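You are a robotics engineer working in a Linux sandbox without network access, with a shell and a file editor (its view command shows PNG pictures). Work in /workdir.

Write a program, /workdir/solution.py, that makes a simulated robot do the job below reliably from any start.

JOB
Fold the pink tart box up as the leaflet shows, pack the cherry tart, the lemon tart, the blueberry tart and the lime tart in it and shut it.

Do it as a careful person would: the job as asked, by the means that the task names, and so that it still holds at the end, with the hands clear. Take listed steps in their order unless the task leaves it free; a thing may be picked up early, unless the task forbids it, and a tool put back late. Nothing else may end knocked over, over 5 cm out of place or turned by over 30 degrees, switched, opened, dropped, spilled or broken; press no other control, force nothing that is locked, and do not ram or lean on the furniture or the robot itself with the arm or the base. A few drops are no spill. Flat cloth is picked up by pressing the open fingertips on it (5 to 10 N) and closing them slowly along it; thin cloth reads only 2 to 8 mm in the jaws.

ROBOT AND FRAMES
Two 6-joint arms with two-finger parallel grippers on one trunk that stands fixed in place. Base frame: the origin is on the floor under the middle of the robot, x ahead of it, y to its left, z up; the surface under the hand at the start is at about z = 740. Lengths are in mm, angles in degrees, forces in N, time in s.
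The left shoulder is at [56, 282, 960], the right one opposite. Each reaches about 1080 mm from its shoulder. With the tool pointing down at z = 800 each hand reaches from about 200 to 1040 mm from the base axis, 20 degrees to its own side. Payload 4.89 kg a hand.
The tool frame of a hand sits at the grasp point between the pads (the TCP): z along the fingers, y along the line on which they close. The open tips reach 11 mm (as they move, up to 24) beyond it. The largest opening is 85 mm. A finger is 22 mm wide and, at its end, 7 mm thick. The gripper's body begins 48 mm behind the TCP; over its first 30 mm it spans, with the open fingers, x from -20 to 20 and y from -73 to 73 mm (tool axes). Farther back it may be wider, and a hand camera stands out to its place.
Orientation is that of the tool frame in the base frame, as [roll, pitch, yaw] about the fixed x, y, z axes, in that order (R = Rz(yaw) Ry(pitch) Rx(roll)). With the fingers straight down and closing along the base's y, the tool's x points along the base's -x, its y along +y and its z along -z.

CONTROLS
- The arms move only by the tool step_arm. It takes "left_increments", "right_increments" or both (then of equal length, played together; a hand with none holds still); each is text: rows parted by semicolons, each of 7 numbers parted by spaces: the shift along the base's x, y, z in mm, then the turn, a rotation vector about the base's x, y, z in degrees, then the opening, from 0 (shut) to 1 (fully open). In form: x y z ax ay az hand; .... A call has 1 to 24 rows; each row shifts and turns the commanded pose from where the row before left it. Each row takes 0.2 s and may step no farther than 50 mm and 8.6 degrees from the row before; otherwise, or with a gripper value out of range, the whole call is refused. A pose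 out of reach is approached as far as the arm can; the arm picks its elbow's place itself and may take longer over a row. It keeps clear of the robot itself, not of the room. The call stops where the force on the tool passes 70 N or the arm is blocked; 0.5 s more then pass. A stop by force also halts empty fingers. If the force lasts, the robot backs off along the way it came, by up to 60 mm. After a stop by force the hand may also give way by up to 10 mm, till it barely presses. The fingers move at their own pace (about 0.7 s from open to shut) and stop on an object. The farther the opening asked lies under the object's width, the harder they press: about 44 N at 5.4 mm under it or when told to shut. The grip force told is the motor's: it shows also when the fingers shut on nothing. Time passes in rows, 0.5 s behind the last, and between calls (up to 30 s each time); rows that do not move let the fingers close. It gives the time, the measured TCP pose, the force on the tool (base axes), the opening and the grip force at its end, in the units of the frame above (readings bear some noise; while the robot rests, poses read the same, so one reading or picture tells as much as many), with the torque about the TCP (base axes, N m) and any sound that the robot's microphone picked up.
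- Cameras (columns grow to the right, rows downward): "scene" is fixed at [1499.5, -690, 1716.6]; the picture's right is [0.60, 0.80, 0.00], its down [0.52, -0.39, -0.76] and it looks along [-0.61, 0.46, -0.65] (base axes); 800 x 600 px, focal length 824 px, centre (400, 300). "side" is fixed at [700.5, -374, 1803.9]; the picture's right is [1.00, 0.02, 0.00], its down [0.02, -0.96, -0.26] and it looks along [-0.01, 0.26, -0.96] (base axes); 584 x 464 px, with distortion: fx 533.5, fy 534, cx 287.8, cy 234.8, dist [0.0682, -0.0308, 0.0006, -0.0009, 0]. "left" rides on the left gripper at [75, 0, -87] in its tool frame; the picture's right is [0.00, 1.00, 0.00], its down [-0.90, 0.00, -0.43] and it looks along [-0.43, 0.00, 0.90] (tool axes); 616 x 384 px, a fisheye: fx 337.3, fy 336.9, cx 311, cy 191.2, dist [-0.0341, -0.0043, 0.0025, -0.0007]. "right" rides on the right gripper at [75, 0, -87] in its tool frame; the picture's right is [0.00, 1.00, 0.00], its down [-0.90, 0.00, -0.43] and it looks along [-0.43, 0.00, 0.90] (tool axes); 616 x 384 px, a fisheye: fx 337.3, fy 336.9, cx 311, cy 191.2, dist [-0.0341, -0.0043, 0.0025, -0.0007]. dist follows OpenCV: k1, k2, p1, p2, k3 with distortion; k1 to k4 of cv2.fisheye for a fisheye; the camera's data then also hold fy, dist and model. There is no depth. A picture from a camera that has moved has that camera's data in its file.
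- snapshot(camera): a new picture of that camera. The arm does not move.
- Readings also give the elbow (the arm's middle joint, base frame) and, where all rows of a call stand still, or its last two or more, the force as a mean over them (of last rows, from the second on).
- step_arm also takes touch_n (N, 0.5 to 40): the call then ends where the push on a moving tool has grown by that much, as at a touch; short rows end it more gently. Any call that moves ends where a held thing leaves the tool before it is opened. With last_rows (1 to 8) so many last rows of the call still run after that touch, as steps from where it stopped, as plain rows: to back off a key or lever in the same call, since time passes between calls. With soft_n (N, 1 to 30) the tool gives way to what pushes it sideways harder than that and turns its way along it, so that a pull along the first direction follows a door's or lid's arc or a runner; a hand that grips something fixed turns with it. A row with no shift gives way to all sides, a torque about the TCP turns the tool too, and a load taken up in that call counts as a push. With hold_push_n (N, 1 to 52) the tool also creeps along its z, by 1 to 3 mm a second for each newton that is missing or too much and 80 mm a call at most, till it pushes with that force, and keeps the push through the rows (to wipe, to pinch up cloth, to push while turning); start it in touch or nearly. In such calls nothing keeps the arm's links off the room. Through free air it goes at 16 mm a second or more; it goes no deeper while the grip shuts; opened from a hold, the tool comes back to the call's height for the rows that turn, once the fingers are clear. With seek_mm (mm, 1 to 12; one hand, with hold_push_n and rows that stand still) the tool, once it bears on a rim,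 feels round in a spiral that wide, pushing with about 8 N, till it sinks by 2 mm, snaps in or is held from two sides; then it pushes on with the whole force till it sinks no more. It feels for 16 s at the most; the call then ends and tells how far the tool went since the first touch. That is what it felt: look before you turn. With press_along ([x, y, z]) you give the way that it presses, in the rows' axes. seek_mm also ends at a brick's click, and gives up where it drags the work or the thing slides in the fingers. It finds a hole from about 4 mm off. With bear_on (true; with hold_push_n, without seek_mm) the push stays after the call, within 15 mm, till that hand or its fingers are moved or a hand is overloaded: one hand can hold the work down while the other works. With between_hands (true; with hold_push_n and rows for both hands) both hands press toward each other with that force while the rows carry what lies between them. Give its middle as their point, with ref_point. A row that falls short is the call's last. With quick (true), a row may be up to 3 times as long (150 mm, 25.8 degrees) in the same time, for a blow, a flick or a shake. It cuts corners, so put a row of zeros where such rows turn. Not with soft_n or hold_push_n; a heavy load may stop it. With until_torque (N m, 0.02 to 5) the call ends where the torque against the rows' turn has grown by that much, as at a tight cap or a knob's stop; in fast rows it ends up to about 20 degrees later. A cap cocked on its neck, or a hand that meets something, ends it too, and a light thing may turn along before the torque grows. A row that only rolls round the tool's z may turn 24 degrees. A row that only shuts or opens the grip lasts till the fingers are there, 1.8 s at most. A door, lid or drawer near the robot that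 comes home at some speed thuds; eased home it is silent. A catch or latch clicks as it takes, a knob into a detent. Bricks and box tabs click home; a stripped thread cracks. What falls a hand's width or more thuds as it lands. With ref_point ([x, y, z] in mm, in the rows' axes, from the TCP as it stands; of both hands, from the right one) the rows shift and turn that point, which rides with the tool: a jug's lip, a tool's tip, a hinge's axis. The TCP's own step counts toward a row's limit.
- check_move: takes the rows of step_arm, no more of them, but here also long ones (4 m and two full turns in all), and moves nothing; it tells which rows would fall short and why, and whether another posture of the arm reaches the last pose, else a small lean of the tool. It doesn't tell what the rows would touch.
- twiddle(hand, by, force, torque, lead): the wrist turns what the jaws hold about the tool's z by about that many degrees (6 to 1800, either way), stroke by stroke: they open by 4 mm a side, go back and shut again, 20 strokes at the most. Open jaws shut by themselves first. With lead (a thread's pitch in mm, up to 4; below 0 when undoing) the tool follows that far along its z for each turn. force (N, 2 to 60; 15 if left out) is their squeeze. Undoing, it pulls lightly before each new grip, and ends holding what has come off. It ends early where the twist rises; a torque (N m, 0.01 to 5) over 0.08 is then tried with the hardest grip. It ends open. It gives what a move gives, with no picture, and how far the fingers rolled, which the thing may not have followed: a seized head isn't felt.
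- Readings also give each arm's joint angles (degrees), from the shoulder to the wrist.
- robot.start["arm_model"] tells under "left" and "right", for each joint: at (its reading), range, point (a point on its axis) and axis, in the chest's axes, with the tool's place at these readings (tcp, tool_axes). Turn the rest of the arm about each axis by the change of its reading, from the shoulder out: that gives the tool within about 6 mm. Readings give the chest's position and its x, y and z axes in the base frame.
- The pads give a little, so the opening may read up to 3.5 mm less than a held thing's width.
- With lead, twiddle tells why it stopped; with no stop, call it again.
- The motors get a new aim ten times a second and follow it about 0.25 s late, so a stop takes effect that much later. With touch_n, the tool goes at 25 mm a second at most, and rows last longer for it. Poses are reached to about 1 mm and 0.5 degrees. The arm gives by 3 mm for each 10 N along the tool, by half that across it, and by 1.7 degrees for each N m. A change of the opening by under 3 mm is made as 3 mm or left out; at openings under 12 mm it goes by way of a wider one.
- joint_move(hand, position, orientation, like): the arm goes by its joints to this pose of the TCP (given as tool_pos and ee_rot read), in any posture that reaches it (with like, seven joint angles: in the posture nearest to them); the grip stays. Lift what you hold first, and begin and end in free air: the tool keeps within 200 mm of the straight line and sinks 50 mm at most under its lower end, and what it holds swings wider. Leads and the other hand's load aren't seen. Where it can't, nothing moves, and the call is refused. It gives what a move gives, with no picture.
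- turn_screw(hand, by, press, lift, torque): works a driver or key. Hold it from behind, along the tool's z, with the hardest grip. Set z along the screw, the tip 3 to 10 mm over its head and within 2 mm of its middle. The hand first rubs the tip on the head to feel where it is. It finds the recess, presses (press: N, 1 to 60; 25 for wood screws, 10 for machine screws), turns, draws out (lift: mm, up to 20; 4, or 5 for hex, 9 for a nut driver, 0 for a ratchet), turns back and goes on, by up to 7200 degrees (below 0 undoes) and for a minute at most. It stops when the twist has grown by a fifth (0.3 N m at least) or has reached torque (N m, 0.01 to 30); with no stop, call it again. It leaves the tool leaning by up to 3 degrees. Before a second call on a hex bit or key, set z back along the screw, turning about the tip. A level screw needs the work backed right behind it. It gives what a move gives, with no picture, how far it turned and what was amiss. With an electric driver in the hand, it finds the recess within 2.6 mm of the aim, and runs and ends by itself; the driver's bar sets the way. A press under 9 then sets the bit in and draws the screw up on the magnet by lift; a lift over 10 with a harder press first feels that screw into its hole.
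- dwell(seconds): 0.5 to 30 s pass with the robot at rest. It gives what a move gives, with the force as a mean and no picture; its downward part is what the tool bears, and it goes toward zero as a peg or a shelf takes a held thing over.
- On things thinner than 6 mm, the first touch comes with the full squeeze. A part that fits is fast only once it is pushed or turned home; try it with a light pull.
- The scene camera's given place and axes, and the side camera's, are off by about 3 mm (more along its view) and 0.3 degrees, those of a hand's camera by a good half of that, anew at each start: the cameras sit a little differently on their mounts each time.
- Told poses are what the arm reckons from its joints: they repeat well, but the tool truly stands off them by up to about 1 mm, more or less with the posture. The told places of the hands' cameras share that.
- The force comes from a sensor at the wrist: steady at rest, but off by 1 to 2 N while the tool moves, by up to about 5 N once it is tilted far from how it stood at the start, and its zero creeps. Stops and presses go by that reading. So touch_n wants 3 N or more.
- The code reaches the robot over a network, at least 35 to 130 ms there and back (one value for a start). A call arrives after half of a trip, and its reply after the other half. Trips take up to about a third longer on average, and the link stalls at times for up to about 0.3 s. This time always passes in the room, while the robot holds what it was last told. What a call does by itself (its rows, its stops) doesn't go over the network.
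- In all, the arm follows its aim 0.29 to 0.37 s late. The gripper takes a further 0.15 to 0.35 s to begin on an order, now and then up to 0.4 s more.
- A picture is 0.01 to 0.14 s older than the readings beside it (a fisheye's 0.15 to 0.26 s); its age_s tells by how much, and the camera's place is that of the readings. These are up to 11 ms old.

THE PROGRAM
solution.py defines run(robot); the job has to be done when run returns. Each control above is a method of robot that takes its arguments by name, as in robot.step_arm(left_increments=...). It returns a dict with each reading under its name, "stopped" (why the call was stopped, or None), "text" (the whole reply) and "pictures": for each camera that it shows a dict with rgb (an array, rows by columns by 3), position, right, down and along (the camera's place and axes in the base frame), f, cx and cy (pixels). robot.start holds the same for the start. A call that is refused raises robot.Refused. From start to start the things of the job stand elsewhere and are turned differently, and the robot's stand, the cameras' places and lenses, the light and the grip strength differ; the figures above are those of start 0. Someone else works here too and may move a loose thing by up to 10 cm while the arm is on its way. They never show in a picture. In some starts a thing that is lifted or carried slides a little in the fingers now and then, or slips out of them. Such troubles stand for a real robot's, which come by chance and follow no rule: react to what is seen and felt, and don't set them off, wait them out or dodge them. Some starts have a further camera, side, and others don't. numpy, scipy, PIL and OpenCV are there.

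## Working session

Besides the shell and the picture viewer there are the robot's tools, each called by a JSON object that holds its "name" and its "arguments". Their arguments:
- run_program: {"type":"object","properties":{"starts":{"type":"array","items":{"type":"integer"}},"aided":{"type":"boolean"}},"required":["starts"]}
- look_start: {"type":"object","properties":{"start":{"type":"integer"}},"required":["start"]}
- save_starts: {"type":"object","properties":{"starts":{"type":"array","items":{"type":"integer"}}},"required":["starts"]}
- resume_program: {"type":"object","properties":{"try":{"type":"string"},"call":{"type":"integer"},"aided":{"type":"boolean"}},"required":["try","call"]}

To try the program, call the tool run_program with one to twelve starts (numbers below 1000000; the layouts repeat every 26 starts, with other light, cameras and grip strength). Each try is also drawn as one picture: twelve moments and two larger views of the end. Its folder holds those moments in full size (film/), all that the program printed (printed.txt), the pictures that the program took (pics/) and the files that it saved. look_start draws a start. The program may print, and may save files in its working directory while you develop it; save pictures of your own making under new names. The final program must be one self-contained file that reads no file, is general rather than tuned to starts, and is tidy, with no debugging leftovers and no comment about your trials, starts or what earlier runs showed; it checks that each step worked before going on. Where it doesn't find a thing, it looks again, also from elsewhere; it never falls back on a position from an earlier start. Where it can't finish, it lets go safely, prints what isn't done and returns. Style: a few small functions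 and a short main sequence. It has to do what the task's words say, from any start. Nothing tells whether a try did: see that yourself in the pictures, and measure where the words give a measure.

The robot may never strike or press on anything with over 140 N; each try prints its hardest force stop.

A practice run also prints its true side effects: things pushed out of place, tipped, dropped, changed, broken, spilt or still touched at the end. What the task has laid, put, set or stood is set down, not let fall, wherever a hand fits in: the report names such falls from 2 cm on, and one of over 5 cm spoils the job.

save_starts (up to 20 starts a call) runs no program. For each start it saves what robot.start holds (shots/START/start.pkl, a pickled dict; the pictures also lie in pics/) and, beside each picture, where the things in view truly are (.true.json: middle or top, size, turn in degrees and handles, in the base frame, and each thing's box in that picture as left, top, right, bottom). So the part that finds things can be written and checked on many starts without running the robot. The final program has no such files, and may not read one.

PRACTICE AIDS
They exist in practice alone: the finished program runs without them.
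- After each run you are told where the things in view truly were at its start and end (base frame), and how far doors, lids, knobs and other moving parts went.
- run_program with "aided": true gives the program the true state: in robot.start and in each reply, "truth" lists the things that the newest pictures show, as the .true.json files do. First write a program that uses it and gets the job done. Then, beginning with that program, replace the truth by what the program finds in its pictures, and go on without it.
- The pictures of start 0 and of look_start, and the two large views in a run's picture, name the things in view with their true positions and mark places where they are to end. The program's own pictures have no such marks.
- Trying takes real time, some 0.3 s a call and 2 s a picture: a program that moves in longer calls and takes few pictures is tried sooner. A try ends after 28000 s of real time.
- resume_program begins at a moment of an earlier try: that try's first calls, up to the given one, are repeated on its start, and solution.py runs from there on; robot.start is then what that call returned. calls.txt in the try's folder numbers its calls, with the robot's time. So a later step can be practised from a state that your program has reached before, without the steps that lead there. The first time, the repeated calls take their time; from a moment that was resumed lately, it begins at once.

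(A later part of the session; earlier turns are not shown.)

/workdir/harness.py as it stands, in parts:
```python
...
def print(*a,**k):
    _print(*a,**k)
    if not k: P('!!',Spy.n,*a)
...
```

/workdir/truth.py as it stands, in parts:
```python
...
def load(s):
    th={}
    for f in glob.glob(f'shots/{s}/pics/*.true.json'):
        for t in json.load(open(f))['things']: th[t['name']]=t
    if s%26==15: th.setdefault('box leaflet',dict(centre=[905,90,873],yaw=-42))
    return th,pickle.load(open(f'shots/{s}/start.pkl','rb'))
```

```bash
cd /workdir && cat src/c_*.py src/d_*.py src/e_*.py
```

```text
# ---------------------------------------------------------------- the arms' reach

DOWN = Rotation.from_euler("y", 180, degrees=True)
FINGERTIP = vec(0, 0, 24)  # from the TCP
WRIST = vec(0, 0, -266)  # from the fingertip
TRUNK_EDGE = vec(185, 0, 88)  # of the room that the robot keeps clear round its trunk
NEAR, FAR = 885, 1070  # how far from its shoulder a hand gets at a tart, upright and tilted
OVER_TART, LOW, HIGH = 26, 100, 340  # heights that clear a tart, the box's walls and the leaflet


def aim(u, v, z, yaw=0, lean=(0, 0), opening=0):
    """A hand's pose: the place of the shut fingertips, the way its top leans in degrees, and its
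    yaw, which is 0 with the camera toward -u."""
    return vec(u, v, z, *lean, yaw, opening)


def beside(side, u, v, z, out=0, forward=0, opening=0):
    """An aim with the camera turned to the hand's own side, so that both hands fit side by side."""
    return aim(u, v, z, -90 * side, (forward, side * out), opening)


def parked(side):
    return aim(410, 520 * side, HIGH + 20, opening=85)


def placed(frame, aims):
    """Aims of a thing's frame in the world's."""
    aims, spin = np.asarray(aims), frame * vec(0, 0, 1)
    tips = to_world(frame, aims[..., :3])
    return np.concatenate([tips, to_world(spin, aims[..., 3:6]) + spin, aims[..., 6:] + 0 * tips[..., :1]], -1)


def orientation(aims):
    lean = Rotation.from_rotvec(np.cross([0, 0, 1], aims[..., 3:6]), degrees=True)
    return lean * Rotation.from_rotvec(aims[..., 3:6] * vec(0, 0, 1), degrees=True) * DOWN


def shoulder(side):
    return vec(60, 420 * side, 220)


def distance(side, points):
    return norm((points - shoulder(side))[..., :2])


def bearing(vectors):
    return np.degrees(np.arctan2(vectors[..., 1], vectors[..., 0]))


def swing(side, aims):
    """The bearing of the plane in which the arm bends."""
    span = (aims[:, :3] + orientation(aims).apply(WRIST) - shoulder(side))[:, :2]
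    return bearing(span) + side * np.degrees(np.arcsin(134 / norm(span).clip(135)))


def unwound(side, aims):
    """The aims, with whole turns added to their yaws so that these lie in the wrist's range."""
    aims = np.array(aims)
    aims[:, 5] -= 360 * np.round((aims[:, 5] - swing(side, aims)) / 360)
    return aims


def arm_shape(side, aims):
    """For each aim: balls that cover the arm (centres, radii), and what it has to spare
    before it is stretched out, folded up, at the end of its wrist's turn or at the trunk."""
    turn, tips, jaw, plane, up = orientation(aims), aims[:, :3], aims[:, 6] / 2, swing(side, aims), vec(0, 0, 1)
    wrist = tips + turn.apply(WRIST)
    ahead = np.c_[cos(plane), sin(plane), 0 * plane]
    out = side * np.cross(up, ahead)
    link = side * np.cross(turn.apply(up), out)
    link /= norm(link)[:, None]
    cuff = wrist - 100 * link + 127 * out
    stretch = norm(cuff - shoulder(side))
    bend = np.arccos(((stretch ** 2 + 425 ** 2 - 392 ** 2) / (850 * stretch)).clip(-1, 1))
    rise = np.arcsin((cuff - shoulder(side))[:, 2] / stretch) + bend
    elbow = shoulder(side) + 425 * (np.cos(rise)[:, None] * ahead + np.sin(rise)[:, None] * up)
    tool = lambda x, y, z: tips + turn.apply(np.stack(np.broadcast_arrays(x, y, z), -1))
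    limbs = [(shoulder(side) - 138 * out, elbow - 138 * out, 68), (elbow, cuff, 40),
             (cuff + 20 * out, wrist - 100 * link, 40), (wrist - 120 * link, wrist, 42),
             (tool(0, 0, -286), tool(0, 0, -120), 43),
             (tool(0, -40 - jaw / 4, -94), tool(0, 40 + jaw / 4, -94), 23), (tool(0, 0, -120), tool(75, 0, -120), 28),
             (tool(0, -jaw, -12), tool(0, jaw, -12), 14)]
    centres = np.concatenate([np.linspace(a, b, 5, axis=1) for a, b, _ in limbs], 1)
    trunk = (centres[:, 10:25] - TRUNK_EDGE)[..., ::2].max(2).min(1) - 42
    spare = [2 * (816 - stretch), stretch - 170, 5 * (175 - abs(wrap(aims[:, 5] - plane))), trunk]
    return centres, np.repeat([radius for *_, radius in limbs], 5), spare


def board_gap(leaflet, points):
    """The distance to the leaflet's board and the space under it."""
    local = to_local(leaflet, points)
    local[..., 2] = np.maximum(local[..., 2], (local[..., 1] / BOARD_UP[1]).clip(0, BOARD_LENGTH) * BOARD_UP[2])
    up = (local @ BOARD_UP).clip(0, BOARD_LENGTH)[..., None] * BOARD_UP
    return norm(local - up - local.clip(-BOARD_HALF, BOARD_HALF) * vec(1, 0, 0))


def arm_room(side, aims, leaflet, obstacles=()):
    """For each aim, the mm to spare before the arm runs out of reach or meets the leaflet or an obstacle."""
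    centres, radii, spare = arm_shape(side, aims.reshape(-1, 7))
    gaps = board_gap(leaflet, centres)
    if len(obstacles):
        gaps = np.minimum(gaps, KDTree(obstacles).query(centres, distance_upper_bound=120)[0] - 2)
    return np.min([*spare, (gaps - radii).min(1)], 0).reshape(aims.shape[:-1])


def arms_apart(left_aims, right_aims):
    (left, radii, _), (right, _, _) = arm_shape(LEFT, left_aims), arm_shape(RIGHT, right_aims)
    radii[3:5] += 20, 40  # the robot keeps farther from its elbows
    return (norm(left[:, :, None] - right[:, None]) - radii - radii[:, None]).min((1, 2))


def above(side, pose, height):
    """The aim raised to a height, and drawn in as far as the arm's reach asks."""
    if height <= pose[2]:
        return pose
    inward = aim(*(shoulder(side) - pose[:3])[:2], 0)
    poses = pose + aim(0, 0, height - pose[2]) + np.outer(np.arange(0, 0.4, 0.004), inward)
    return poses[np.argmax(arm_shape(side, poses)[2][0] > 10)]


# ---------------------------------------------------------------- planning

MIDDLE = vec(75, 0, 0)  # of the flat blank
CRAMPED_AIMS = np.array([
    (beside(LEFT, 0, 151, 0), beside(RIGHT, 0, -151, 0)),
    (beside(LEFT, 110, 115, 26, 5), beside(RIGHT, 0, -40, 0, 10)),
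    (beside(LEFT, -110, 115, 26, 5), beside(RIGHT, 0, -40, 0, 10)),
    (beside(LEFT, 215, 142, 0), beside(RIGHT, -125, -110, 26, 5)),
    (beside(LEFT, 215, 54, 0), beside(RIGHT, 215, -142, 0)),
    (beside(LEFT, 68, 0, 0, 19, 13), aim(-150, -50, LOW)),
    (beside(LEFT, 68, 0, 0, 19, 13), aim(-214, 0, 30)),
    (beside(LEFT, 68, 0, 0, 19, 13), beside(RIGHT, -183, 0, 8, 0, -30)),
    (beside(LEFT, 68, 0, 0, 19, 13), beside(RIGHT, -75, 0, 71)),
    (beside(LEFT, 60, -125, 40, 25, 15), beside(RIGHT, -68, 0, 61, 0, -8)),
    (beside(LEFT, 60, -125, LOW, 25, 15), aim(-214, 0, 0)),
    (beside(LEFT, 190, 20, 0, 10), aim(363, -10, 0, 180)),
    (aim(-100, 0, 35, 0, (-30, 10)), aim(343, 0, 20)),
    (aim(-100, 0, 60, 0, (-8, 0)), beside(RIGHT, 48, 0, 68, 10))])


def outside(pose, points, low, high):
    """How far the points lie outside a rectangle in a thing's frame."""
    local = to_local(pose, points)[..., :2]
    return norm(local - local.clip(low, high))


def best(choices, margins, enough, cost, what):
    """The choice with the widest margins; among those that have enough, the cheapest."""
    margin = np.min(margins, 0)
    index = np.where(margin < 0, -np.inf, np.minimum(margin, enough) - cost).argmax()
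    if margin[index] < 0:
        raise Failed(f"no room {what}")
    return choices[index]


def plan_work_pose(table, leaflet):
    """Where both arms get at all of the blank."""
    offsets = grid(range(150, 440, 15), range(90, 280, 15), range(-20, 31, 4))
    poses = to_world(table, offsets) + table * vec(0, 0, 1)
    borne = to_local(table, to_world(poses[:, None], [(-130, -90, 0), (-130, 90, 0), (280, -70, 0)]))
    poses = poses[borne[..., :2].min((1, 2)) > 0]
    margins = []
    for left, right in CRAMPED_AIMS:
        left, right = placed(poses, left), placed(poses, right)
        margins += [arm_room(LEFT, left, leaflet), arm_room(RIGHT, right, leaflet), arms_apart(left, right)]
    return best(poses, margins, 40, -np.minimum(margins, 80).mean(0), "to fold the box")


def slide(start, goal, count=12):
    """The blank's poses as it slides from start to goal, turning about its middle."""
    goal = vec(*goal[:2], start[2] + wrap(goal[2] - start[2]))
    middles = np.linspace(*(to_world(p, MIDDLE) + p * vec(0, 0, 1) for p in (start, goal)), count)
    return to_world(middles, -MIDDLE) + middles * vec(0, 0, 1)


def plan_hauls(table, box, work):
    """The blank's stops on its way to the work pose. A half turn is made at the table's edge."""
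    if abs(wrap(box[2] - work[2])) < 80:
        return [work]
    pivot = to_world(table, [to_local(table, work)[0] + MIDDLE[0], 90, table[2]])
    stops = [pivot + vec(0, 0, turn) for turn in (170, 85)]
    return [to_world(stop, vec(0, 0, stop[2]) - MIDDLE) for stop in stops] + [work]


def plan_hold(rig, side, pose):
    """A holding hand's pose, leant as far as it takes to clear the leaflet and the other arm."""
    leans = grid(*[[0]] * 3, range(-30, 16, 5), range(-25, 26, 5), [0], [0])
    aims = placed(rig.frame, pose + leans)
    margins = [arm_room(side, aims + aim(0, 0, z), rig.leaflet) for z in (-10, 30)]
    for v in (58, 151):
        other = placed(rig.frame, [beside(-side, pose[0], -side * v, 20)])
        margins.append(arms_apart(*(aims, other)[::side]) + 10)
    return best(pose + leans, margins, 20, abs(leans).sum(1) / 4, "to hold the box")


def off_the_way(sweep, spots):
    """The room that tarts at these spots leave to the blank on its way, and to the hands at its end."""
    return np.minimum(outside(sweep[:, None], spots, (-180, -125), (330, 125)).min(0) - 44,
                      outside(sweep[-1], spots, (-225, -165), (375, 165)) - 29)


def tart_aims(spots, yaws, tilts):
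    """Open jaws round tarts. The hand tilts toward its camera, so both pads stay level."""
    x, y, z = np.transpose(spots)
    z = z + 2 + 9 * sin(abs(tilts))
    return np.stack(np.broadcast_arrays(x, y, z, -tilts * cos(yaws), -tilts * sin(yaws), yaws, 72), -1)


def plan_grip(side, tart, leaflet, obstacles):
    """The yaw (against the arm's bearing) and the least tilt with which a hand gets at a tart."""
    grips = grid(range(-180, 181, 5), (0, 15, 25, 35, -45, -52, -58))
    aims = tart_aims(tart, grips[:, 0] + bearing(tart - shoulder(side)), grips[:, 1])
    return best(grips, [arm_room(side, aims, leaflet, obstacles) - 6], 25, abs(grips) @ (0.01, 0.4), "to grip the tart")


def gripping(side, spots, grip):
    return tart_aims(spots, grip[0] + bearing(spots - shoulder(side)), grip[1])


def plan_spot(rig, name, grip, sweep):
    """Where the right hand sets a tart down: out of the way, or failing that, where it can take it anew.
    A hand that lies almost flat only draws the tart in a little."""
    flat = grip[1] < 0
    spots = to_world(rig.table, grid(range(50, 950, 10), range(50, 560, 10), [0]))
    spots = spots[distance(RIGHT, spots) < (FAR - 50 if flat else NEAR - 20)]
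    aims, in_the_way = gripping(RIGHT, spots, grip), off_the_way(sweep, spots) < 12
    spots[in_the_way, 2] = CARD
    margins = [norm(spots - tart) - 70 for tart in rig.other_tarts(name)] + [
        outside(rig.leaflet, spots, *LEAFLET_BASE) - 50, arms_apart(parked(LEFT)[None], aims + aim(0, 0, HIGH)) - 10,
        arm_room(RIGHT, aims, rig.leaflet, rig.obstacles(name)) - 6,
        arm_room(RIGHT, gripping(RIGHT, spots, (0, 35 * flat)), rig.leaflet) - 6]
    cost = norm(spots - rig.tarts[name]) if flat else norm(spots - to_world(sweep[-1], [-100, 200, 0])) + 2500 * in_the_way
    return best(spots, margins, 15, cost / 25, "to put the tart aside")


def plan_handover(rig, name):
    """Where the right arm can take a tart over from the left, and where the leaflet is out of the left's way."""
    tart, obstacles = rig.tarts[name], rig.obstacles(name)
    spots = tart + grid(range(-200, 1, 10), range(-200, 41, 10), [0])
    margins = [arm_room(RIGHT, gripping(RIGHT, spots, (-170, -52)), rig.leaflet, obstacles) - 10,
               outside(rig.leaflet, spots, *LEAFLET_BASE) - 35, norm(spots[:, None] - obstacles).min(1) - 45]
    spot = best(spots, margins, 20, abs(spots - tart) @ (0.02, 0.1, 0), "to hand the tart over")
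    stands = poses_around(to_world(rig.leaflet, [0, -180, rig.leaflet[2]]), 160, 180, 25, 20)
    centres, radii, _ = arm_shape(LEFT, gripping(LEFT, np.array([tart, spot]), (165, -52)))
    margins = [(board_gap(stands[:, None, None], centres) - radii).min((1, 2)) - 8,
               outside(stands[:, None], np.vstack([rig.obstacles(), spot + TART_RINGS[4]]), *LEAFLET_BASE).min(1) - 5,
               to_local(rig.table, stands)[:, 1] - 30]
    return spot, best(stands, margins, 25, norm(stands - rig.leaflet) / 50, "to move the leaflet")


def plan_route(rig, side, name, start, goal):
    """Aims that carry a tart by way of one corner: over the table, round the leaflet, and as low as may be."""
    (start, goal), obstacles = unwound(side, [start, goal]), rig.obstacles(name)
    corners = (start + goal) / 2 + grid(*[range(-300, 301, 50)] * 2, *[[0]] * 5)
    corners = corners[(outside(rig.table, corners[:, :3], (30, 30), (900, 600)) == 0)
                      & (arms_apart(*(corners, parked(-side)[None])[::side]) > 30)]
    routes = np.concatenate([np.linspace(a, b, 15, axis=1) for a, b in ((start, corners), (corners, goal))], 1)
    near = norm(routes[..., None, :2] - obstacles[:, :2]) < 45 + 0.5 * obstacles[:, 2].clip(0, 50)
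    routes[..., 2] += (near * obstacles[:, 2]).max(2, initial=8) + 9
    margins = [arm_room(side, routes, rig.leaflet, obstacles)[:, 2:-2].min(1),
               board_gap(rig.leaflet, routes[..., :3]).min(1) - TART_RADIUS]
    cost = (norm(np.diff(routes[..., :3], axis=1)) * routes[:, 1:, 2]).sum(1) / 2000
    return best(routes, margins, 15, cost, "to carry the tart")


# ---------------------------------------------------------------- the robot

class Rig:
    """The robot, and what it knows of the things on the table."""

    def __init__(self, robot):
        self.robot, self.reading = robot, robot.start
        self.aims = {side: parked(side) for side in HAND}
        self.holder = None  # the hand that bears on the box
        self.camera_shift = np.zeros(3)  # of the right hand's camera, in the tool's axes
        self.table = self.leaflet = self.box = self.work_pose = self.stops = None
        self.tarts, self.packed, self.folds, self.clicks = {}, [], {}, 0
        for side in HAND:
            self.take_measured_aim(side)

    @property
    def frame(self):
        """The box's frame, turned about while the lid points at the robot."""
        return self.box + vec(0, 0, 180) * (abs(wrap(self.box[2] - self.table[2])) > 110)

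    def other_tarts(self, name):
        return [tart for other, tart in self.tarts.items() if other != name] + self.packed

    def obstacles(self, name=None):
        """Points on the raised card and on all tarts but the named one."""
        card = to_world(self.box, box_edges(self.folds)[:, 0])
        return np.concatenate([card[card[:, 2] > 10]] + [tart + TART_RINGS[4, ::2] for tart in self.other_tarts(name)])

    def read(self, side, what):
        return np.array(self.reading[f"{HAND[side]}_{what}"], float)

    def turn(self, side):
        return Rotation.from_euler("xyz", self.read(side, "ee_rot"), degrees=True)

    def tip(self, side):
        return self.read(side, "tool_pos") + self.turn(side).apply(FINGERTIP) - vec(0, 0, TABLE_Z)

    def force(self, side):
        """The force on a hand, in the box's axes."""
        return to_local(self.frame * vec(0, 0, 1), self.read(side, "contact_force"))

    def take_measured_aim(self, side):
        top = self.turn(side).apply([0, 0, -1])
        lean = np.degrees(top[:2] / np.sinc(np.arccos(min(top[2], 1)) / np.pi))
        pose = aim(*self.tip(side), 0, lean, self.aims[side][6])
        pose[5] = -(orientation(pose).inv() * self.turn(side)).as_rotvec(degrees=True)[2]
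        self.aims[side] = unwound(side, [pose])[0]

    def move(self, side, aims, step=35, **options):
        """Take one hand through aims in the world's frame. Tells whether a touch ended the move."""
        path = [self.aims[side]]
        for goal in unwound(side, aims):
            change = goal - path[-1]
            count = int(np.ceil(max(1, norm(change[:3]) / step, norm(change[3:6]) / 7)))
            path += [np.append(pose[:6], goal[6]) for pose in np.linspace(path[-1], goal, count + 1)[1:]]
        path = np.array(path)
        turns = orientation(path)
        rows = np.c_[np.diff(path[:, :3] - turns.apply(FINGERTIP), axis=0),
                     (turns[1:] * turns[:-1].inv()).as_rotvec(degrees=True), path[1:, 6] / 85]
        for first in range(0, len(rows), 24):
            hands = {side: rows[first:first + 24]}
            if not options and self.holder != -side:  # without rows the other hand would give up its push
                hands[-side] = 0 * hands[side] + aim(0, 0, 0, opening=self.aims[-side][6] / 85)
            self.reading = self.robot.step_arm(**options, **{
                f"{HAND[hand]}_increments": ";".join(" ".join(f"{value:.4f}" for value in row) for row in batch)
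                for hand, batch in hands.items()})
            self.aims[side] = path[first + len(hands[side])]
            self.clicks += str(self.reading.get("heard")).count("click")
            why = self.reading["stopped"]
            if why or "out of reach" in self.reading["text"]:
                for hand in hands:
                    self.take_measured_aim(hand)
                if why and "touch_n" in options:
                    return True
                kind = Slipped if "left the tool" in str(why) else Failed
                raise kind(f"the {HAND[side]} arm {why or 'is out of reach'}")
        return False

    def work(self, side, aims, step=35, **options):
        """The same, for aims in the box's frame."""
        return self.move(side, placed(self.frame, aims), step, **options)

    def set_jaws(self, side, opening):
        self.move(side, [np.append(self.aims[side][:6], opening)] * 3)

    def rise(self, side, height=LOW):
        """Lift a hand. A press leaves its aim deeper than it was told, so the aim is then read anew."""
        pose = self.aims[side]
        if self.holder == side:
            self.holder = None
            self.move(side, [pose + aim(0, 0, z) for z in [6, 12, 20] + [height + 16 - pose[2]] * 4])
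            self.take_measured_aim(side)
        elif pose[2] < height - 10:
            self.move(side, [above(side, pose, pose[2] + 20), above(side, pose, height)])

    def travel(self, side, goal, height=LOW):
        """Go up, across and down to an aim in the world's frame."""
        self.rise(side, height)
        ends = lambda z: unwound(side, [above(side, pose, z) for pose in (self.aims[side], goal)])
        height = max(height, self.aims[side][2], goal[2])
        if self.leaflet is not None and arm_room(side, np.linspace(*ends(height), 15), self.leaflet).min() < 10:
            height = max(height, HIGH)
        up, across = ends(height)
        self.move(side, [up, across, across, above(side, goal, min(height, goal[2] + 15)), goal], 40)

    def approach(self, side, goal, height=LOW):
        """The same, for an aim in the box's frame."""
        self.travel(side, placed(self.frame, goal), height)

    def park(self, *sides):
        for side in sides:
            if norm(self.aims[side] - parked(side)) > 10:
                self.travel(side, parked(side))

    def wait(self, seconds=0.5):
        self.reading = self.robot.dwell(seconds=seconds)

    def look(self, *cameras):
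        self.wait()
        for side in set(HAND) - {self.holder}:  # the aims drift a little from call to call
            self.take_measured_aim(side)
        pictures = {camera: dict(self.robot.snapshot(camera=camera)["pictures"][camera]) for camera in cameras}
        if "right" in pictures:
            pictures["right"]["position"] = self.turn(RIGHT).apply(self.camera_shift) + pictures["right"]["position"]
        return [View(picture) for picture in pictures.values()]
```

```bash
cd /workdir && cat src/f_*.py src/g_*.py
```

```text
# ---------------------------------------------------------------- finding things

VIEWPOINTS = [[(150, 150, 0), (400, 100, 45)], [(600, 200, 0), (150, 100, 70)], [(650, 50, 60), (300, 250, -30)]]


def look_round(rig):
    """Yields ever more pictures of the table, taken from one place after another."""
    views = []
    rig.park(LEFT)
    for places in VIEWPOINTS:
        for u, v, yaw in places:
            rig.travel(RIGHT, above(RIGHT, placed(rig.table, aim(u, v, 0, yaw, opening=85)), HIGH))
            views += rig.look("right")
        yield views
        views += rig.look("scene")


def find_tarts(rig, rounds, wanted):
    spots = to_world(rig.table, grid(range(20, 1000, 6), range(20, 620, 6), [0]))
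    spots = spots[(np.minimum(distance(LEFT, spots), distance(RIGHT, spots)) < FAR + 60)
                  & (outside(rig.leaflet, spots, (-BOARD_HALF, 0), (BOARD_HALF, 500)) > 10)]
    for views in rounds:
        found = tarts_in(views, spots, list(FILLINGS))
        if set(wanted) <= set(found):
            return {name: found[name] for name in wanted}
    raise Failed("not all tarts were found")


def survey(rig):
    """Find the table, the blank, the leaflet and the tarts, and choose where to fold."""
    for side in HAND:
        rig.travel(side, aim(430, 420 * side, HIGH + 20, opening=85))
    first = rig.look("scene", "left", "right")
    rig.table, _ = fit(first, "bright", TABLE_EDGES, poses_around(vec(300, -200, 0), 260, 400, 64, 24), 24)
    rounds = look_round(rig)
    for views in rounds:
        rig.table, table = fit(first + views, "bright", TABLE_EDGES, poses_around(rig.table, 200, 200, 24, 24), 24)
        middle, left = (to_world(rig.table, [440, v, rig.table[2]]) for v in (230, 400))
        rig.box, box = fit(first + views, "pink", box_edges({})[::2], poses_around(middle, 260, 230, 180, 32), 32)
        rig.leaflet, leaflet = fit(first[1:] + views, "pink", LEAFLET_EDGES, poses_around(left, 320, 130, 24, 16), 16)
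        if table > 0.15 and box > 0.08 and leaflet > 0.04:
            rig.tarts = find_tarts(rig, itertools.chain([views], rounds), list(FILLINGS))
            rig.work_pose = plan_work_pose(rig.table, rig.leaflet)
            rig.stops = plan_hauls(rig.table, rig.box, rig.work_pose)
            return
    raise Failed("the table, the blank or the leaflet was not found")


def locate_leaflet(rig):
    rig.park(LEFT)
    rig.travel(RIGHT, parked(RIGHT) + aim(0, 0, 0, 60, (-10, -20)))
    views = rig.look("scene", "right")
    pose, score = fit(views, "pink", LEAFLET_EDGES, poses_around(rig.leaflet, 160, 400, 32, 16), 16)
    P('leaflet', pose, score, TR.get('box leaflet', {}).get('centre'), TR.get('box leaflet', {}).get('yaw'))
    if score < 0.04:
        raise Failed("the leaflet was not found")
    rig.leaflet = pose


def overview(rig, side=RIGHT):
    """The right hand's picture of the box from above one of its sides."""
    rig.rise(RIGHT)
    rig.park(LEFT)
    rig.travel(RIGHT, above(RIGHT, placed(rig.frame, beside(side, 75, 50 * side, 0, opening=85)), 190))
    return rig.look("right")


def fit_box(rig, views):
    pose, score = fit(views, "pink", box_edges(rig.folds), poses_around(rig.box, 120, 120, 24, 12), 12)
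    if score < 0.04:
        raise Failed("the box was not found")
    return pose


def locate_box(rig):
    views = overview(rig)
    rig.box = fit_box(rig, views)
    return views


def check_unmoved(rig, side):
    seen = fit_box(rig, rig.look(HAND[side]))
    P('hold', 'seen', to_local(rig.box, seen)[:2].round(1), (seen - rig.box)[2].round(1))
    if norm(seen - rig.box) > 14:
        raise Failed("the box has moved")


def true_up(rig):
    """The camera's error turns with the hand, so two pictures of the box half a turn apart tell it."""
    first, second = (fit_box(rig, overview(rig, side)) for side in (LEFT, RIGHT))
    if norm(first - second) > 20:
        raise Failed("the box has moved")
    rig.camera_shift += rig.turn(RIGHT).inv().apply((first - second) * vec(0.5, 0.5, 0))
    rig.box = (first + second) / 2


def confirm(rig, folds, side=RIGHT):
    """Take note of new folds, if the panels are no longer seen where they were."""
    views, before = overview(rig, side), rig.folds
    rig.folds = {**before, **folds}
    rig.box = fit_box(rig, views)
    for name in folds:
        was, now = (contrast(views, "pink", panel_edges(name, f), rig.box[None], 3)[0] for f in (before, rig.folds))
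        P('confirm', name, '%.2f %.2f' % (was, now), 'err', (to_local(rig.box, tbox())[:2].round(1), wrap(tbox()[2] - rig.box[2]).round(1)) if 'box' in TR else '')
        if was > max(0.12, now):
            rig.folds = before
            raise Failed(f"the {name} is not folded")


def check_shut(rig):
    """Seen from over its right side, a shut box shows no card beyond its walls."""
    rim = outline(strip(FRONT_U - 1.5, SIDE_V, BACK_U + 1.5, SIDE_V), WALL + CARD, 21)
    rim[:len(rim) // 4, :, 2] = 0
    views = overview(rig)
    rig.box, _ = fit(views, "pink", rim, poses_around(rig.box, 120, 120, 24, 12), 12)
    beyond = views[0].sample("pink", to_world(rig.box, rim[:, 0] + 6 * (rim[:, 1] - rim[:, 0])).reshape(4, -1, 3))
    P('shut', beyond.mean(1), to_local(rig.box, tbox())[:2] if 'box' in TR else '')
    if beyond.mean(1).max() > 0:
        raise Failed("the lid stands out beyond the walls")


# ---------------------------------------------------------------- the tarts

def hover_over(rig, side, name):
    """Bring open jaws just over a tart, following it if it has been moved. Gives the grip for it."""
    height = LOW
    for _ in range(8):
        rig.park(-side)
        tart = rig.tarts[name]
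        grip = plan_grip(side, tart, rig.leaflet, rig.obstacles(name))
        goal = gripping(side, tart, grip)
        rig.travel(side, above(side, goal, goal[2] + height), 190 if height >= LOW else 0)
        seen = tarts_in(rig.look(HAND[side]), tart + grid(*[range(-132, 133, 6)] * 2, [0]), list(FILLINGS))
        P('hover', name, grip, height, {n: (p - ttart(n))[:2].round(1) for n, p in seen.items() if n + ' tart' in TR}, seen.get(name, tart) - tart)
        rig.tarts.update({other: seen[other] for other in rig.tarts if other in seen})
        if name not in seen:
            if height > LOW:
                rig.tarts.update(find_tarts(rig, look_round(rig), [name]))
            height = 190 if height == LOW else LOW
        elif norm(seen[name] - tart) > (15 if height >= LOW else 6):
            height = LOW
        elif height == OVER_TART:
            return grip
        else:
            height = OVER_TART
    raise Failed(f"the {name} tart was not found")


def squeeze(rig, side):
    """Close the jaws on a tart in gentle steps. As it gives, the robot may take it for lost and stop."""
    for opening in (58, 54, 50, 50):
        if opening < rig.read(side, "gripper_width") - 2:
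            with contextlib.suppress(Slipped):
                rig.set_jaws(side, opening)
            rig.wait()
    if rig.read(side, "finger_force") < 0.3:
        raise Failed("there is no tart in the jaws")


def carry(rig, side, name, grip, goal):
    """Pick a tart up and set it down with the hand at the goal."""
    start = gripping(side, rig.tarts[name], grip)
    route = plan_route(rig, side, name, start, goal)
    rig.move(side, [above(side, start, start[2] + OVER_TART)])
    if rig.move(side, [start], 6, touch_n=3) and rig.tip(side)[2] > start[2] + 4:
        raise Failed(f"a finger came down on something at the {name} tart")
    squeeze(rig, side)
    route = np.array([start, *route, route[-1], goal + aim(0, 0, 10), goal, goal])
    route[:, 6] = rig.aims[side][6]
    passed = lambda: len(route) - norm(route[::-1, :3] - rig.tip(side)).argmin()
    while passed() < len(route):
        try:
            rig.move(side, route[passed():], 22)
        except Slipped:
            rig.tarts[name] = rig.tip(side) * vec(1, 1, 0)
        except Failed:
            rig.move(side, route[:passed()][::-1], 22)
            raise
        squeeze(rig, side)
    rig.set_jaws(side, goal[6])
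    rig.rise(side)
    rig.tarts[name] = vec(*goal[:2], 0)


def move_leaflet(rig, goal):
    """Take the leaflet by its top edge, lift it over the tarts and stand it at the goal."""
    at = lambda pose, up, opening, lift=0: placed(pose, aim(*BOARD_UP * up + vec(0, 0, lift), 0, (0, 30), opening))
    locate_leaflet(rig)
    if norm((rig.leaflet - goal) * vec(1, 1, 4)) > 25:
        rig.travel(LEFT, at(rig.leaflet, BOARD_LENGTH + 40, 70))
        rig.move(LEFT, [at(rig.leaflet, BOARD_LENGTH - 35, opening) for opening in (70, 70, 50, 35, 20, 10, *[0] * 6)], 20)
        rig.move(LEFT, [at(pose, BOARD_LENGTH - 35, 0, lift) for pose, lift in
                        [(rig.leaflet, 36)] * 3 + [(goal, 36)] * 2 + [(goal, CARD)] * 2], 15)
        rig.move(LEFT, [at(goal, BOARD_LENGTH + up, 70) for up in [-35] * 5 + [60]], 20)
        rig.leaflet = goal
        locate_leaflet(rig)
        if norm((rig.leaflet - goal) * vec(1, 1, 4)) > 25:
            raise Failed("the leaflet is not where it should be")
    rig.leaflet = goal


def draw_in(rig, name, spot):
    grip = hover_over(rig, LEFT, name)
    carry(rig, LEFT, name, grip, gripping(LEFT, spot, grip))


def hand_over(rig, name):
    """The left hand brings a tart into the right's reach. The leaflet makes way for it, and is put back."""
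    home, (spot, stand) = rig.leaflet, plan_handover(rig, name)
    if attempt(rig, move_leaflet, stand):
        attempt(rig, draw_in, name, spot)
    attempt(rig, move_leaflet, home)


def put_aside(rig, name, sweep):
    try:
        plan_grip(RIGHT, rig.tarts[name], rig.leaflet, rig.obstacles(name))
    except Failed:
        hand_over(rig, name)
    grip = hover_over(rig, RIGHT, name)
    carry(rig, RIGHT, name, grip, gripping(RIGHT, plan_spot(rig, name, grip, sweep), grip))


def stage_tarts(rig):
    """Move the tarts out of the way of the blank and the hands. Once the blank is in place, fetch the far ones."""
    stops = [rig.box] + rig.stops
    sweep = np.concatenate([[rig.box]] + [slide(*leg) for leg in zip(stops, stops[1:])])
    for name in sorted(3 * list(rig.tarts), key=lambda n: distance(RIGHT, rig.tarts[n])):
        if off_the_way(sweep, rig.tarts[name]) < 0 or not rig.stops and distance(RIGHT, rig.tarts[name]) > NEAR:
            put_aside(rig, name, sweep)
```

```bash
cd /workdir && cat src/h_*.py src/i_*.py
```

```text
# ---------------------------------------------------------------- folding

FINGER = 11  # half a finger's width


def bear_on(rig, side, pose, force=45):
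    rig.approach(side, pose)
    rig.holder = side
    rig.work(side, [pose - aim(creep, 0, 0) for creep in (0, 0, 0, 1, 2, 3, 3, 3, 3)],
             hold_push_n=force, bear_on=True, press_along=[0, 0, -1])


def spread(side, u, v=40):
    """Wide open fingertips just over the card."""
    return beside(side, u, v * side, -1, 10, opening=85)


def ready_box(rig):
    """Find the box. If it has been moved, clear the tarts out of its way and fetch it back."""
    locate_box(rig)
    if rig.stops:
        stage_tarts(rig)
    elif norm((rig.box - rig.work_pose) * vec(1, 1, 3)) > 25:
        rig.stops = [rig.work_pose]
        attempt(rig, haul)
        rig.stops = []


def hold(rig, side, pose):
    """Hold the box down with one hand, while the other stands by."""
    ready_box(rig)
    pose = plan_hold(rig, side, pose)
    standby = above(-side, placed(rig.frame, beside(-side, pose[0], -140 * side, 0)), LOW + 40)
    for hand in (RIGHT, LEFT):
        if hand == side:
            bear_on(rig, hand, pose)
        else:
            rig.travel(hand, standby)
    check_unmoved(rig, -side)
    rig.move(-side, [standby - aim(0, 0, 40)])


def feel_edge(rig, side, at, length):
    """Set shut fingers on the table by a panel's free edge, and correct the box's place if that edge is felt.
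    at(r, z) is the aim with the fingers' side r from the crease. Gives the height at which they catch the edge."""
    out, seen = (at(1, 0) - at(0, 0))[:3], rig.box
    rig.approach(side, at(length + 10, 7), 0)
    idle = rig.force(side)
    overhang = -to_local(rig.table, placed(rig.frame, at(length - FINGER, 0))[:3])[:2].min()
    floor = rig.tip(side)[2] + 0.2 if rig.work(side, [at(length + 10, -8)], 1.5, touch_n=3) else -2 * (overhang > 8)
    rig.take_measured_aim(side)
    if floor > 2.3:
        raise Failed("the fingers came down on the card")
    for _ in range(3):
        rig.work(side, [at(length + gap, floor + 0.3) for gap in (10, 3)] + [at(length - 4, floor)] * 3, 4)
        gap = (to_local(rig.frame, rig.tip(side)) - at(length - 0.5, 0)[:3]) @ out
        rig.box = to_world(rig.frame, gap * out + vec(0, 0, rig.box[2]))
        P('edge', round(gap, 1), 'floor', round(floor, 1), 'over', round(overhang))
        if (rig.force(side) - idle) @ out > 3:
            return floor
    rig.box = seen
    return floor


def pry(rig, side, at, radius, floor, angle):
    """Press on a panel's edge and draw it up by friction."""
    angles = [0, 0, *np.linspace(0, angle, 2 + angle // 5), angle, angle]
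    rig.work(side, [at(radius * cos(a), floor + radius * sin(a)) for a in angles], 8)


def crease(rig, side, name, angle, yaw):
    """Bend a flat panel to an angle. It springs back to about half of that."""
    _, hinge, out, corners = PANELS[name]
    length = ((corners - vec(*hinge)) @ out).max()
    at = lambda r, z: aim(*hinge + vec(*out) * (r + FINGER), z, yaw)
    floor = feel_edge(rig, side, at, length)
    pry(rig, side, at, length - 7.5, floor, 42)
    z = max(floor, -0.5) + CARD / 2
    rig.work(side, [at(length + gap, z + up) for gap, up in ((9, 26), (9, 7), (9, 0), (5, 0), (2, 0))], 8)
    idle = rig.force(side)
    rig.work(side, [at((length - 1) * cos(a) + 1.5 * sin(a), z + (length - 1) * (sin(a) - sin(14)))
                    for a in np.linspace(14, 90, 12)])
    if (rig.force(side) - idle)[:2] @ out < 1:
        raise Failed(f"the fingers slid off the {name}")
    r = 0.77 * length
    over = [at(r * cos(a) + 1.5 * sin(a), z + r * sin(a) - 1.5 * cos(a)) for a in np.arange(angle, 90, -11)]
    rig.work(side, over[::-1] + over[:1] * 2)
    rig.work(side, [pose + aim(0, 0, 1.5) for pose in over[::2]] + [at(30, r), at(38, 60), at(38, LOW)], 12)


def fold_side(rig, side):
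    name = f"{HAND[side if rig.frame[2] == rig.box[2] else -side]} side"
    if name not in rig.folds:
        hold(rig, -side, spread(-side, 0))
        crease(rig, side, f"{HAND[side]} side", 152, -90 * side)
        confirm(rig, {name: 74})


def haul(rig):
    """Take the blank by its raised side and slide it to where it is folded."""
    wall = LEFT if "left side" in rig.folds else RIGHT
    locate_box(rig)
    stage_tarts(rig)
    while rig.stops:
        paths = placed(slide(rig.box, rig.stops[0]), [[aim(0, wall * SIDE_V, 22, yaw)] for yaw in (0, 180)])
        path = best(paths, [arm_room(RIGHT, paths, rig.leaflet).min(1)], 100, 0, "to slide the blank")
        rig.travel(RIGHT, path[0] + aim(*to_world(rig.box * vec(0, 0, 1), [0, 6 * wall, 0]), opening=45))
        rig.set_jaws(RIGHT, 0)
        rig.wait()
        if rig.read(RIGHT, "gripper_width") < 1:
            raise Failed("the side wall is not in the jaws")
        rig.move(RIGHT, path, 12)
        rig.set_jaws(RIGHT, 45)
        rig.box = rig.stops[0]
        locate_box(rig)
        if norm((rig.box - rig.stops[0]) * vec(1, 1, 3)) > 15:
            raise Failed("the blank has slid astray")
        rig.stops.pop(0)


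def bend_ear(rig, side, end, first, last, wall):
    """Sweep the front (end -1) or back ear of a side wall inward, from one angle to another."""
    up, inward, lengthwise = vec(0, side * cos(wall), sin(wall)), vec(0, -side * sin(wall), cos(wall)), vec(end, 0, 0)

    def at(angle, height=26):
        along, behind = cos(angle) * lengthwise + sin(angle) * inward, sin(angle) * lengthwise - cos(angle) * inward
        finger = CARD / 2 + FINGER * abs(cos(angle)) + 7 * abs(sin(angle))
        return beside(side, *vec(end * EAR_U, side * SIDE_V, CARD / 2) + height * up + 38 * along + finger * behind, 5)

    rig.approach(side, at(first))
    rig.work(side, [at(a) for a in np.linspace(first, last, 18)])
    rig.work(side, [at(a) for a in np.linspace(last, 60, 6)] + [at(60, LOW)])


def nudge_side(rig, hand, side, u):
    """Push a side wall upright from outside."""
    out, inner = (0, 92) if hand == side else (25, 98)
    at = lambda v, z=40: beside(hand, u, v * side, z, out, u / 4)
    rig.approach(hand, at(125))
    rig.work(hand, [at(inner)] * 4 + [at(inner + 18)], 8)
    rig.rise(hand)


def fold_ears(rig, side):
    hold(rig, -side, spread(-side, 0))
    for end in (1, -1):
        bend_ear(rig, side, end, -35, 158, 85)
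    nudge_side(rig, side, side, 0)
    confirm(rig, {f"{HAND[side]} {end} ear": 76 for end in ("front", "back")}, -side)


def raise_front(rig):
    """Pry the inner wall's edge up, get under it and push the front wall upright."""
    length = 55.5
    at = lambda r, z: aim(FRONT_U - WALL - r - FINGER, 0, z)
    rig.approach(RIGHT, aim(-150, -50, 30))
    floor = feel_edge(rig, RIGHT, at, length)
    for bite, angle in ((5, 10), (3.5, 78)):
        pry(rig, RIGHT, at, length - bite, floor, angle)
        rig.work(RIGHT, [at(length * cos(a) + 6, floor + length * sin(a)) for a in np.linspace(angle, 0, 4)[:-1]]
                 + [at(length + 7, floor + z) for z in (3, 0.3)], 8)
    idle = rig.force(RIGHT)
    way = lambda angle: vec(-cos(angle), 0, sin(angle))
    under = lambda point, lean: beside(RIGHT, *point + 5.5 * way(-lean), 0, -lean)
    card = lambda wall, bend, r: vec(FRONT_U, 0, CARD / 2) + WALL * way(wall) + r * way(wall + bend) + 2 * way(wall + bend - 90)
    rig.work(RIGHT, [at(length + 10, 8), under(vec(-200, 0, 20), 0), under(vec(-178, 0, 10), 30)], 12)
    rig.work(RIGHT, [under(card(0, bend, 55) - 27 * way(60), 30) for bend in (40, 50, 60)], 6)
    rig.work(RIGHT, [under(card(wall, 60, 28), 30 - wall / 3) for wall in np.linspace(10, 91, 9)], 8)
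    rig.work(RIGHT, [beside(RIGHT, -68, 0, 61, 0, -8)] * 3, 4)
    if (rig.force(RIGHT) - idle)[2] < 2.5:
        raise Failed("the front wall is not under the fingers")


def lock_front(rig):
    """Roll the inner wall over the ears, push its foot to the slots and press its tabs home."""
    roll = [(-66, 57, 0), (-63, 52, 0), (-61, 47, 0), (-60, 42, 0), (-59, 36, 3), (-59, 31, 6), (-60, 27, 9),
            (-60, 22, 12), (-58, 15, 15), (-56, 8, 18), (-66, 12, 18)]
    rig.clicks = 0
    rig.work(RIGHT, [beside(RIGHT, u, 0, z, lean / 2, lean) for u, z, lean in roll for _ in range(2)], 4)
    for u in range(-72, -100, -3):
        rig.work(RIGHT, [beside(RIGHT, u, 0, 14, 9, 18)] * 2)
        home = to_local(rig.box, rig.tip(RIGHT))[0] < -66
        if rig.force(RIGHT)[0] > (33 if home else 48):
            break
    rig.work(RIGHT, [beside(RIGHT, -52, 0, 18, 6, 12), beside(RIGHT, -55, 0, 75, 10), beside(RIGHT, -83, 0, 70)], 15)
    rig.work(RIGHT, [beside(RIGHT, -83, 0, 40)] * 3, 3)
    rig.rise(RIGHT)
    if rig.clicks < 2:
        raise Failed("the tabs did not click")


def fold_front(rig):
    backing = beside(LEFT, 68, -3, 12, 19, 13)
    hold(rig, LEFT, backing)
    raise_front(rig)
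    for side in (LEFT, RIGHT):  # lets the ears spring back against the front wall
        nudge_side(rig, LEFT, side, 60)
    bear_on(rig, LEFT, backing, 50)
    lock_front(rig)
    rig.folds.update({f"{hand} {part}": 90 for hand in HAND.values() for part in ("side", "front ear")})
    confirm(rig, {"front": 90, "inner wall": 180})


def fold_wing(rig, side):
    """Crease a wing, and the back ear once more, hard enough that both stay square."""
    hold(rig, -side, spread(-side, 210))
    crease(rig, side, f"{HAND[side]} wing", 188, -90 * side)
    bend_ear(rig, side, 1, 50, 176, 89)
    rig.folds[f"{HAND[side]} back ear"] = 90
    confirm(rig, {f"{HAND[side]} wing": 92})


def fold_flap(rig):
    """Crease the flap only lightly: its spring holds the lid shut."""
    hold(rig, LEFT, spread(LEFT, 190, 25))
    crease(rig, RIGHT, "flap", 97, 180)
    rig.approach(RIGHT, beside(RIGHT, 250, -140, LOW))
    confirm(rig, {"flap": 50})


def on_lid(back, lid, along, off, v=0):
    """The point that lies along the lid from its crease and off its inner face, for these two angles."""
    slope = back + lid
    return vec(BACK_U + WALL * cos(back) + along * cos(slope) - off * sin(slope), v,
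               CARD / 2 + WALL * sin(back) + along * sin(slope) + off * cos(slope))


def raise_back(rig):
    """Crease the back wall by lifting the lid by a wing."""
    at = lambda angle, off=16, opening=0: aim(*on_lid(angle, 0, 85, off, -76), 0, (25 - angle, 0), opening)
    hold(rig, LEFT, beside(LEFT, -20, 25, 12, 10))
    rig.approach(RIGHT, at(0, opening=30))
    rig.work(RIGHT, [at(0)] * 6 + [at(a) for a in range(5, 91, 5)])
    rig.work(RIGHT, [at(a) for a in range(90, 49, -8)] + [at(50, opening=30)] * 5 + [at(50, 80, 30)])
    confirm(rig, {"back": 28})


def pack(rig, name, u, v):
    ready_box(rig)
    grip = hover_over(rig, RIGHT, name)
    place = to_world(rig.box, [u, v, CARD])
    goals = tart_aims(place, rig.box[2] + bearing(vec(u, v)) + vec(0, 180), grip[1]) - aim(0, 0, 0, opening=10)
    carry(rig, RIGHT, name, grip, goals[abs(wrap(goals[:, 5] - swing(RIGHT, goals))).argmin()])
    (view,), near = locate_box(rig), vec(u, v, CARD) + grid(*[range(-10, 11, 2)] * 2, [0])
    P('packed', name, likeness(view, to_world(rig.box, near), [name])[0].max())
    if likeness(view, to_world(rig.box, near), [name])[0].max() < -0.7:
        raise Failed(f"the {name} tart is not in its place")
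    rig.packed.append(rig.tarts.pop(name))


def shut(rig):
    """Sweep the lid over with the right hand, while the left backs the box and then tucks the flap in."""
    behind = lambda angle, gap=0: aim(*on_lid(angle, 0, LID, 0) + vec(FINGER + 1.5 + gap, 0, -26))
    before = lambda u, z, lean: aim(u - FINGER * cos(lean), 0, z, 0, (-lean, max(lean - 20, 0)))
    standby = aim(-110, 110, LOW)

    def on_top(angle, along, up=0):
        k = np.clip((angle - 35) / 30, 0, 1)
        return aim(*on_lid(90, angle, along, -CARD / 2) + vec(8 - 5 * k, 0, up - 2 * k), 90 * k, (0, -10 * k))

    if "lid" not in rig.folds:
        ready_box(rig)
    rig.approach(RIGHT, behind(12, 35), 190)
    rig.work(RIGHT, [behind(12, 10)])
    rig.approach(LEFT, standby)
    if "lid" not in rig.folds:
        check_unmoved(rig, LEFT)
    rig.work(LEFT, [before(-100, 80, 30), before(-100, 35, 30), before(-95, 35, 30), before(-91, 35, 30)], 20)
    rig.work(RIGHT, [behind(a) for a in range(14, 90, 5)])
    rig.work(RIGHT, [on_top(a, np.interp(a, (30, 45, 65), (136, 100, 45))) for a in range(4, 70, 5)])
    rig.work(LEFT, [before(-125, 40, 30), before(-125, 60, 8)])
    rig.work(LEFT, [before(-73, 60, 8)] * 3, 4)
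    rig.work(RIGHT, [on_top(76, 45)] * 3, 2)
    rig.work(LEFT, [before(-73, 57, 25)] * 2, 2)
    rig.work(RIGHT, [on_top(88, 45)] * 3, 2)
    rig.work(LEFT, [before(-110, 64, 25), standby], 20)
    rig.work(RIGHT, [on_top(88, 45, 25), on_top(88, 140, 20)])
    rig.work(RIGHT, [on_top(90, 140, -10)], 3, touch_n=5)
    rig.folds.update(back=90, lid=90, flap=90)
    check_shut(rig)


# ---------------------------------------------------------------- the job

PLACES = {"cherry": (-31, -33), "lemon": (35, -33), "blueberry": (35, 33), "lime": (-31, 33)}
STEPS = [(survey,), (stage_tarts,), (fold_side, RIGHT), (haul,), (true_up,), (stage_tarts,),
         (fold_side, RIGHT), (fold_side, LEFT), (fold_ears, LEFT), (fold_ears, RIGHT), (fold_front,),
         (fold_wing, RIGHT), (fold_wing, LEFT), (fold_flap,), (raise_back,),
         *[(pack, name, *place) for name, place in PLACES.items()], (shut,)]


def let_go(rig, side):
    opening = rig.aims[side][6]
    if side != rig.holder and rig.read(side, "gripper_width") > 1 and opening < 60:
        rig.set_jaws(side, max(opening + 14, 40))
    rig.rise(side)


def attempt(rig, step, *arguments):
    """Do a step, beginning it anew when it fails. Tells whether it is done."""
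    for _ in range(4):
        try:
            step(rig, *arguments)
            return True
        except (Failed, rig.robot.Refused) as why:
            print(f"{step.__name__}: {why}")
            for retreat, side in ((let_go, LEFT), (let_go, RIGHT), (Rig.park, LEFT)):
                with contextlib.suppress(Failed, rig.robot.Refused):
                    retreat(rig, side)
    return False


def run(robot):
    rig, steps = Rig(robot), list(STEPS)
    while steps and attempt(rig, *steps[0]):
        steps.pop(0)
    attempt(rig, Rig.park, LEFT, RIGHT)
    if steps:
        print("Not done:", ", ".join(step.__name__ for step, *_ in steps))
```

```bash
cd /workdir && ls runs | tail -12 && cat R L && cat t11.py t10.py && python3 - <<'E'
import json,glob,collections
c=collections.Counter()
for f in glob.glob('shots/*/pics/*scene*.true.json'):
    d=json.load(open(f))
    items=d if isinstance(d,list) else d.get('things',d)
    for t in items: c[t['name'] if isinstance(t,dict) else t]+=1
print(c)
E
```

```text
057_start35
057_start38
057_start41
057_start66
058_start66
059_start0
060_start66
061_start26
061_start28
061_start31
061_start41
061_start48
#!/usr/bin/env python3
"""./R run_prefix step [until] : build for resuming at a step; ./R - 0 [until]: from the start"""
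import sys,glob,pickle,os
out="QUIET=%s\n"%os.environ.get('Q',"('survey',)")
if sys.argv[1]!='-':
    d=sorted(glob.glob('/workdir/runs/%s*'%sys.argv[1]))[-1]; st=pickle.load(open(d+'/state.pkl','rb'))[int(sys.argv[2])]
    out+='RESUME=%r\n'%st; print(os.path.basename(d),'call',pickle.loads(st)[0])
if len(sys.argv)>3: out+='UNTIL=%s\n'%sys.argv[3]
open('/workdir/exp.py','w').write(out); os.system('/workdir/B exp.py')
if os.environ.get('ONE'):
    s=open('/workdir/solution.py').read(); open('/workdir/solution.py','w').write(s.replace('for _ in range(4):\n        try:','for _ in range(%s):\n        try:'%os.environ['ONE']))
#!/bin/bash
N=$(ls /workdir/runs | tail -1 | cut -c1-3); date
for D in /workdir/runs/${N}_*; do echo $D; grep -v "${2:-^hold\|^edge\|^confirm\|^hover}" $D/log.txt | tail -n ${1:-200} | cut -c1-210; done
from dry import *
o=[]
for d in sys.argv[1:]:
  for n,cam,fn,pic,T in pickle.load(open(d+'/pics.pkl','rb')):
    if fn!='hover_over': continue
    v=View(pic); c=np.array(pic['position']); a=np.array(pic['along']); c=c+a*(740-c[2])/a[2]
    k=min([k for k in FILLINGS if k+' tart' in T],key=lambda k:norm(c[:2]-T[k+' tart']['centre'][:2]))
    near=vec(*T[k+' tart']['centre'][:2],0)+grid(range(-8,9),range(-8,9),[0]); o.append((round(float(likeness(v,near,[k])[0].max()),2),d[5:],n,k[:3]))
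print(len(o),sorted(o)[:5])
from dry import *
import collections
def f(d):
  o=[]
  for n,cam,fn,pic,T in pickle.load(open(d+'/pics.pkl','rb')):
    if cam=='scene' or fn not in('hover_over','look_round','overview'): continue
    v=View(pic); spots=grid(range(200,1100,8),range(-450,300,8),[0]); pos={k:vec(*T[k+' tart']['centre'][:2],0) for k in FILLINGS if k+' tart' in T}
    spots=spots[np.min([norm(spots-p) for p in pos.values()],0)>30]
    s=np.array(likeness(v,spots,list(FILLINGS))); i,j=np.unravel_index(s.argmax(),s.shape); near=spots[j]+grid(range(-6,7),range(-6,7),[0])
    o.append((round(float(likeness(v,near,list(FILLINGS))[i].max()),2),d[5:],n,list(FILLINGS)[i][:3]))
  return o
print(sorted(sum(Pool(4).map(f,sys.argv[1:]),[]))[-6:])
Counter({'pink tart box': 26, 'cherry tart': 26, 'pink tart box inside': 26, 'lemon tart': 26, 'blueberry tart': 26, 'lime tart': 26, 'box leaflet': 25, 'pink tart box right side': 25, 'pink tart box left side': 25, 'pink tart box left front ear': 23, 'pink tart box right back ear': 23, 'pink tart box right front ear': 21, 'pink tart box front wall': 20, 'pink tart box wall top': 18, 'pink tart box left back ear': 18, 'pink tart box back wall': 16, 'pink tart box inner wall': 15, 'pink tart box right lid wing': 11, 'pink tart box lid': 10, 'pink tart box left lid wing': 6, 'pink tart box lid flap': 4})
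```

```bash
cd /workdir && d=$(ls -d runs/061_start31*) && ls $d && cut -c1-200 $d/printed.txt | head -80; ls dev* 2>/dev/null
```

```text
calls.txt
film
film.png
log.txt
pics
pics.pkl
printed.txt
solution.py
state.pkl
stage_tarts: there is no tart in the jaws
stage_tarts: there is no tart in the jaws
move_leaflet: the right arm is out of reach
move_leaflet: the right arm is out of reach
move_leaflet: the right arm is out of reach
move_leaflet: the right arm is out of reach
move_leaflet: the right arm is out of reach
move_leaflet: the right arm is out of reach
move_leaflet: the right arm is out of reach
move_leaflet: the right arm is out of reach
stage_tarts: no room to grip the tart
move_leaflet: the right arm is out of reach
move_leaflet: the right arm is out of reach
move_leaflet: the right arm is out of reach
move_leaflet: the right arm is out of reach
move_leaflet: the right arm is out of reach
move_leaflet: the right arm is out of reach
move_leaflet: the right arm is out of reach
move_leaflet: the right arm is out of reach
stage_tarts: no room to grip the tart
park: the right arm is out of reach
park: the right arm is out of reach
park: the right arm is out of reach
park: the right arm is out of reach
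Not done: stage_tarts, fold_side, haul, true_up, stage_tarts, fold_side, fold_side, fold_ears, fold_ears, fold_front, fold_wing, fold_wing, fold_flap, raise_back, pack, pack, pack, pack, shut
devlib.py
```

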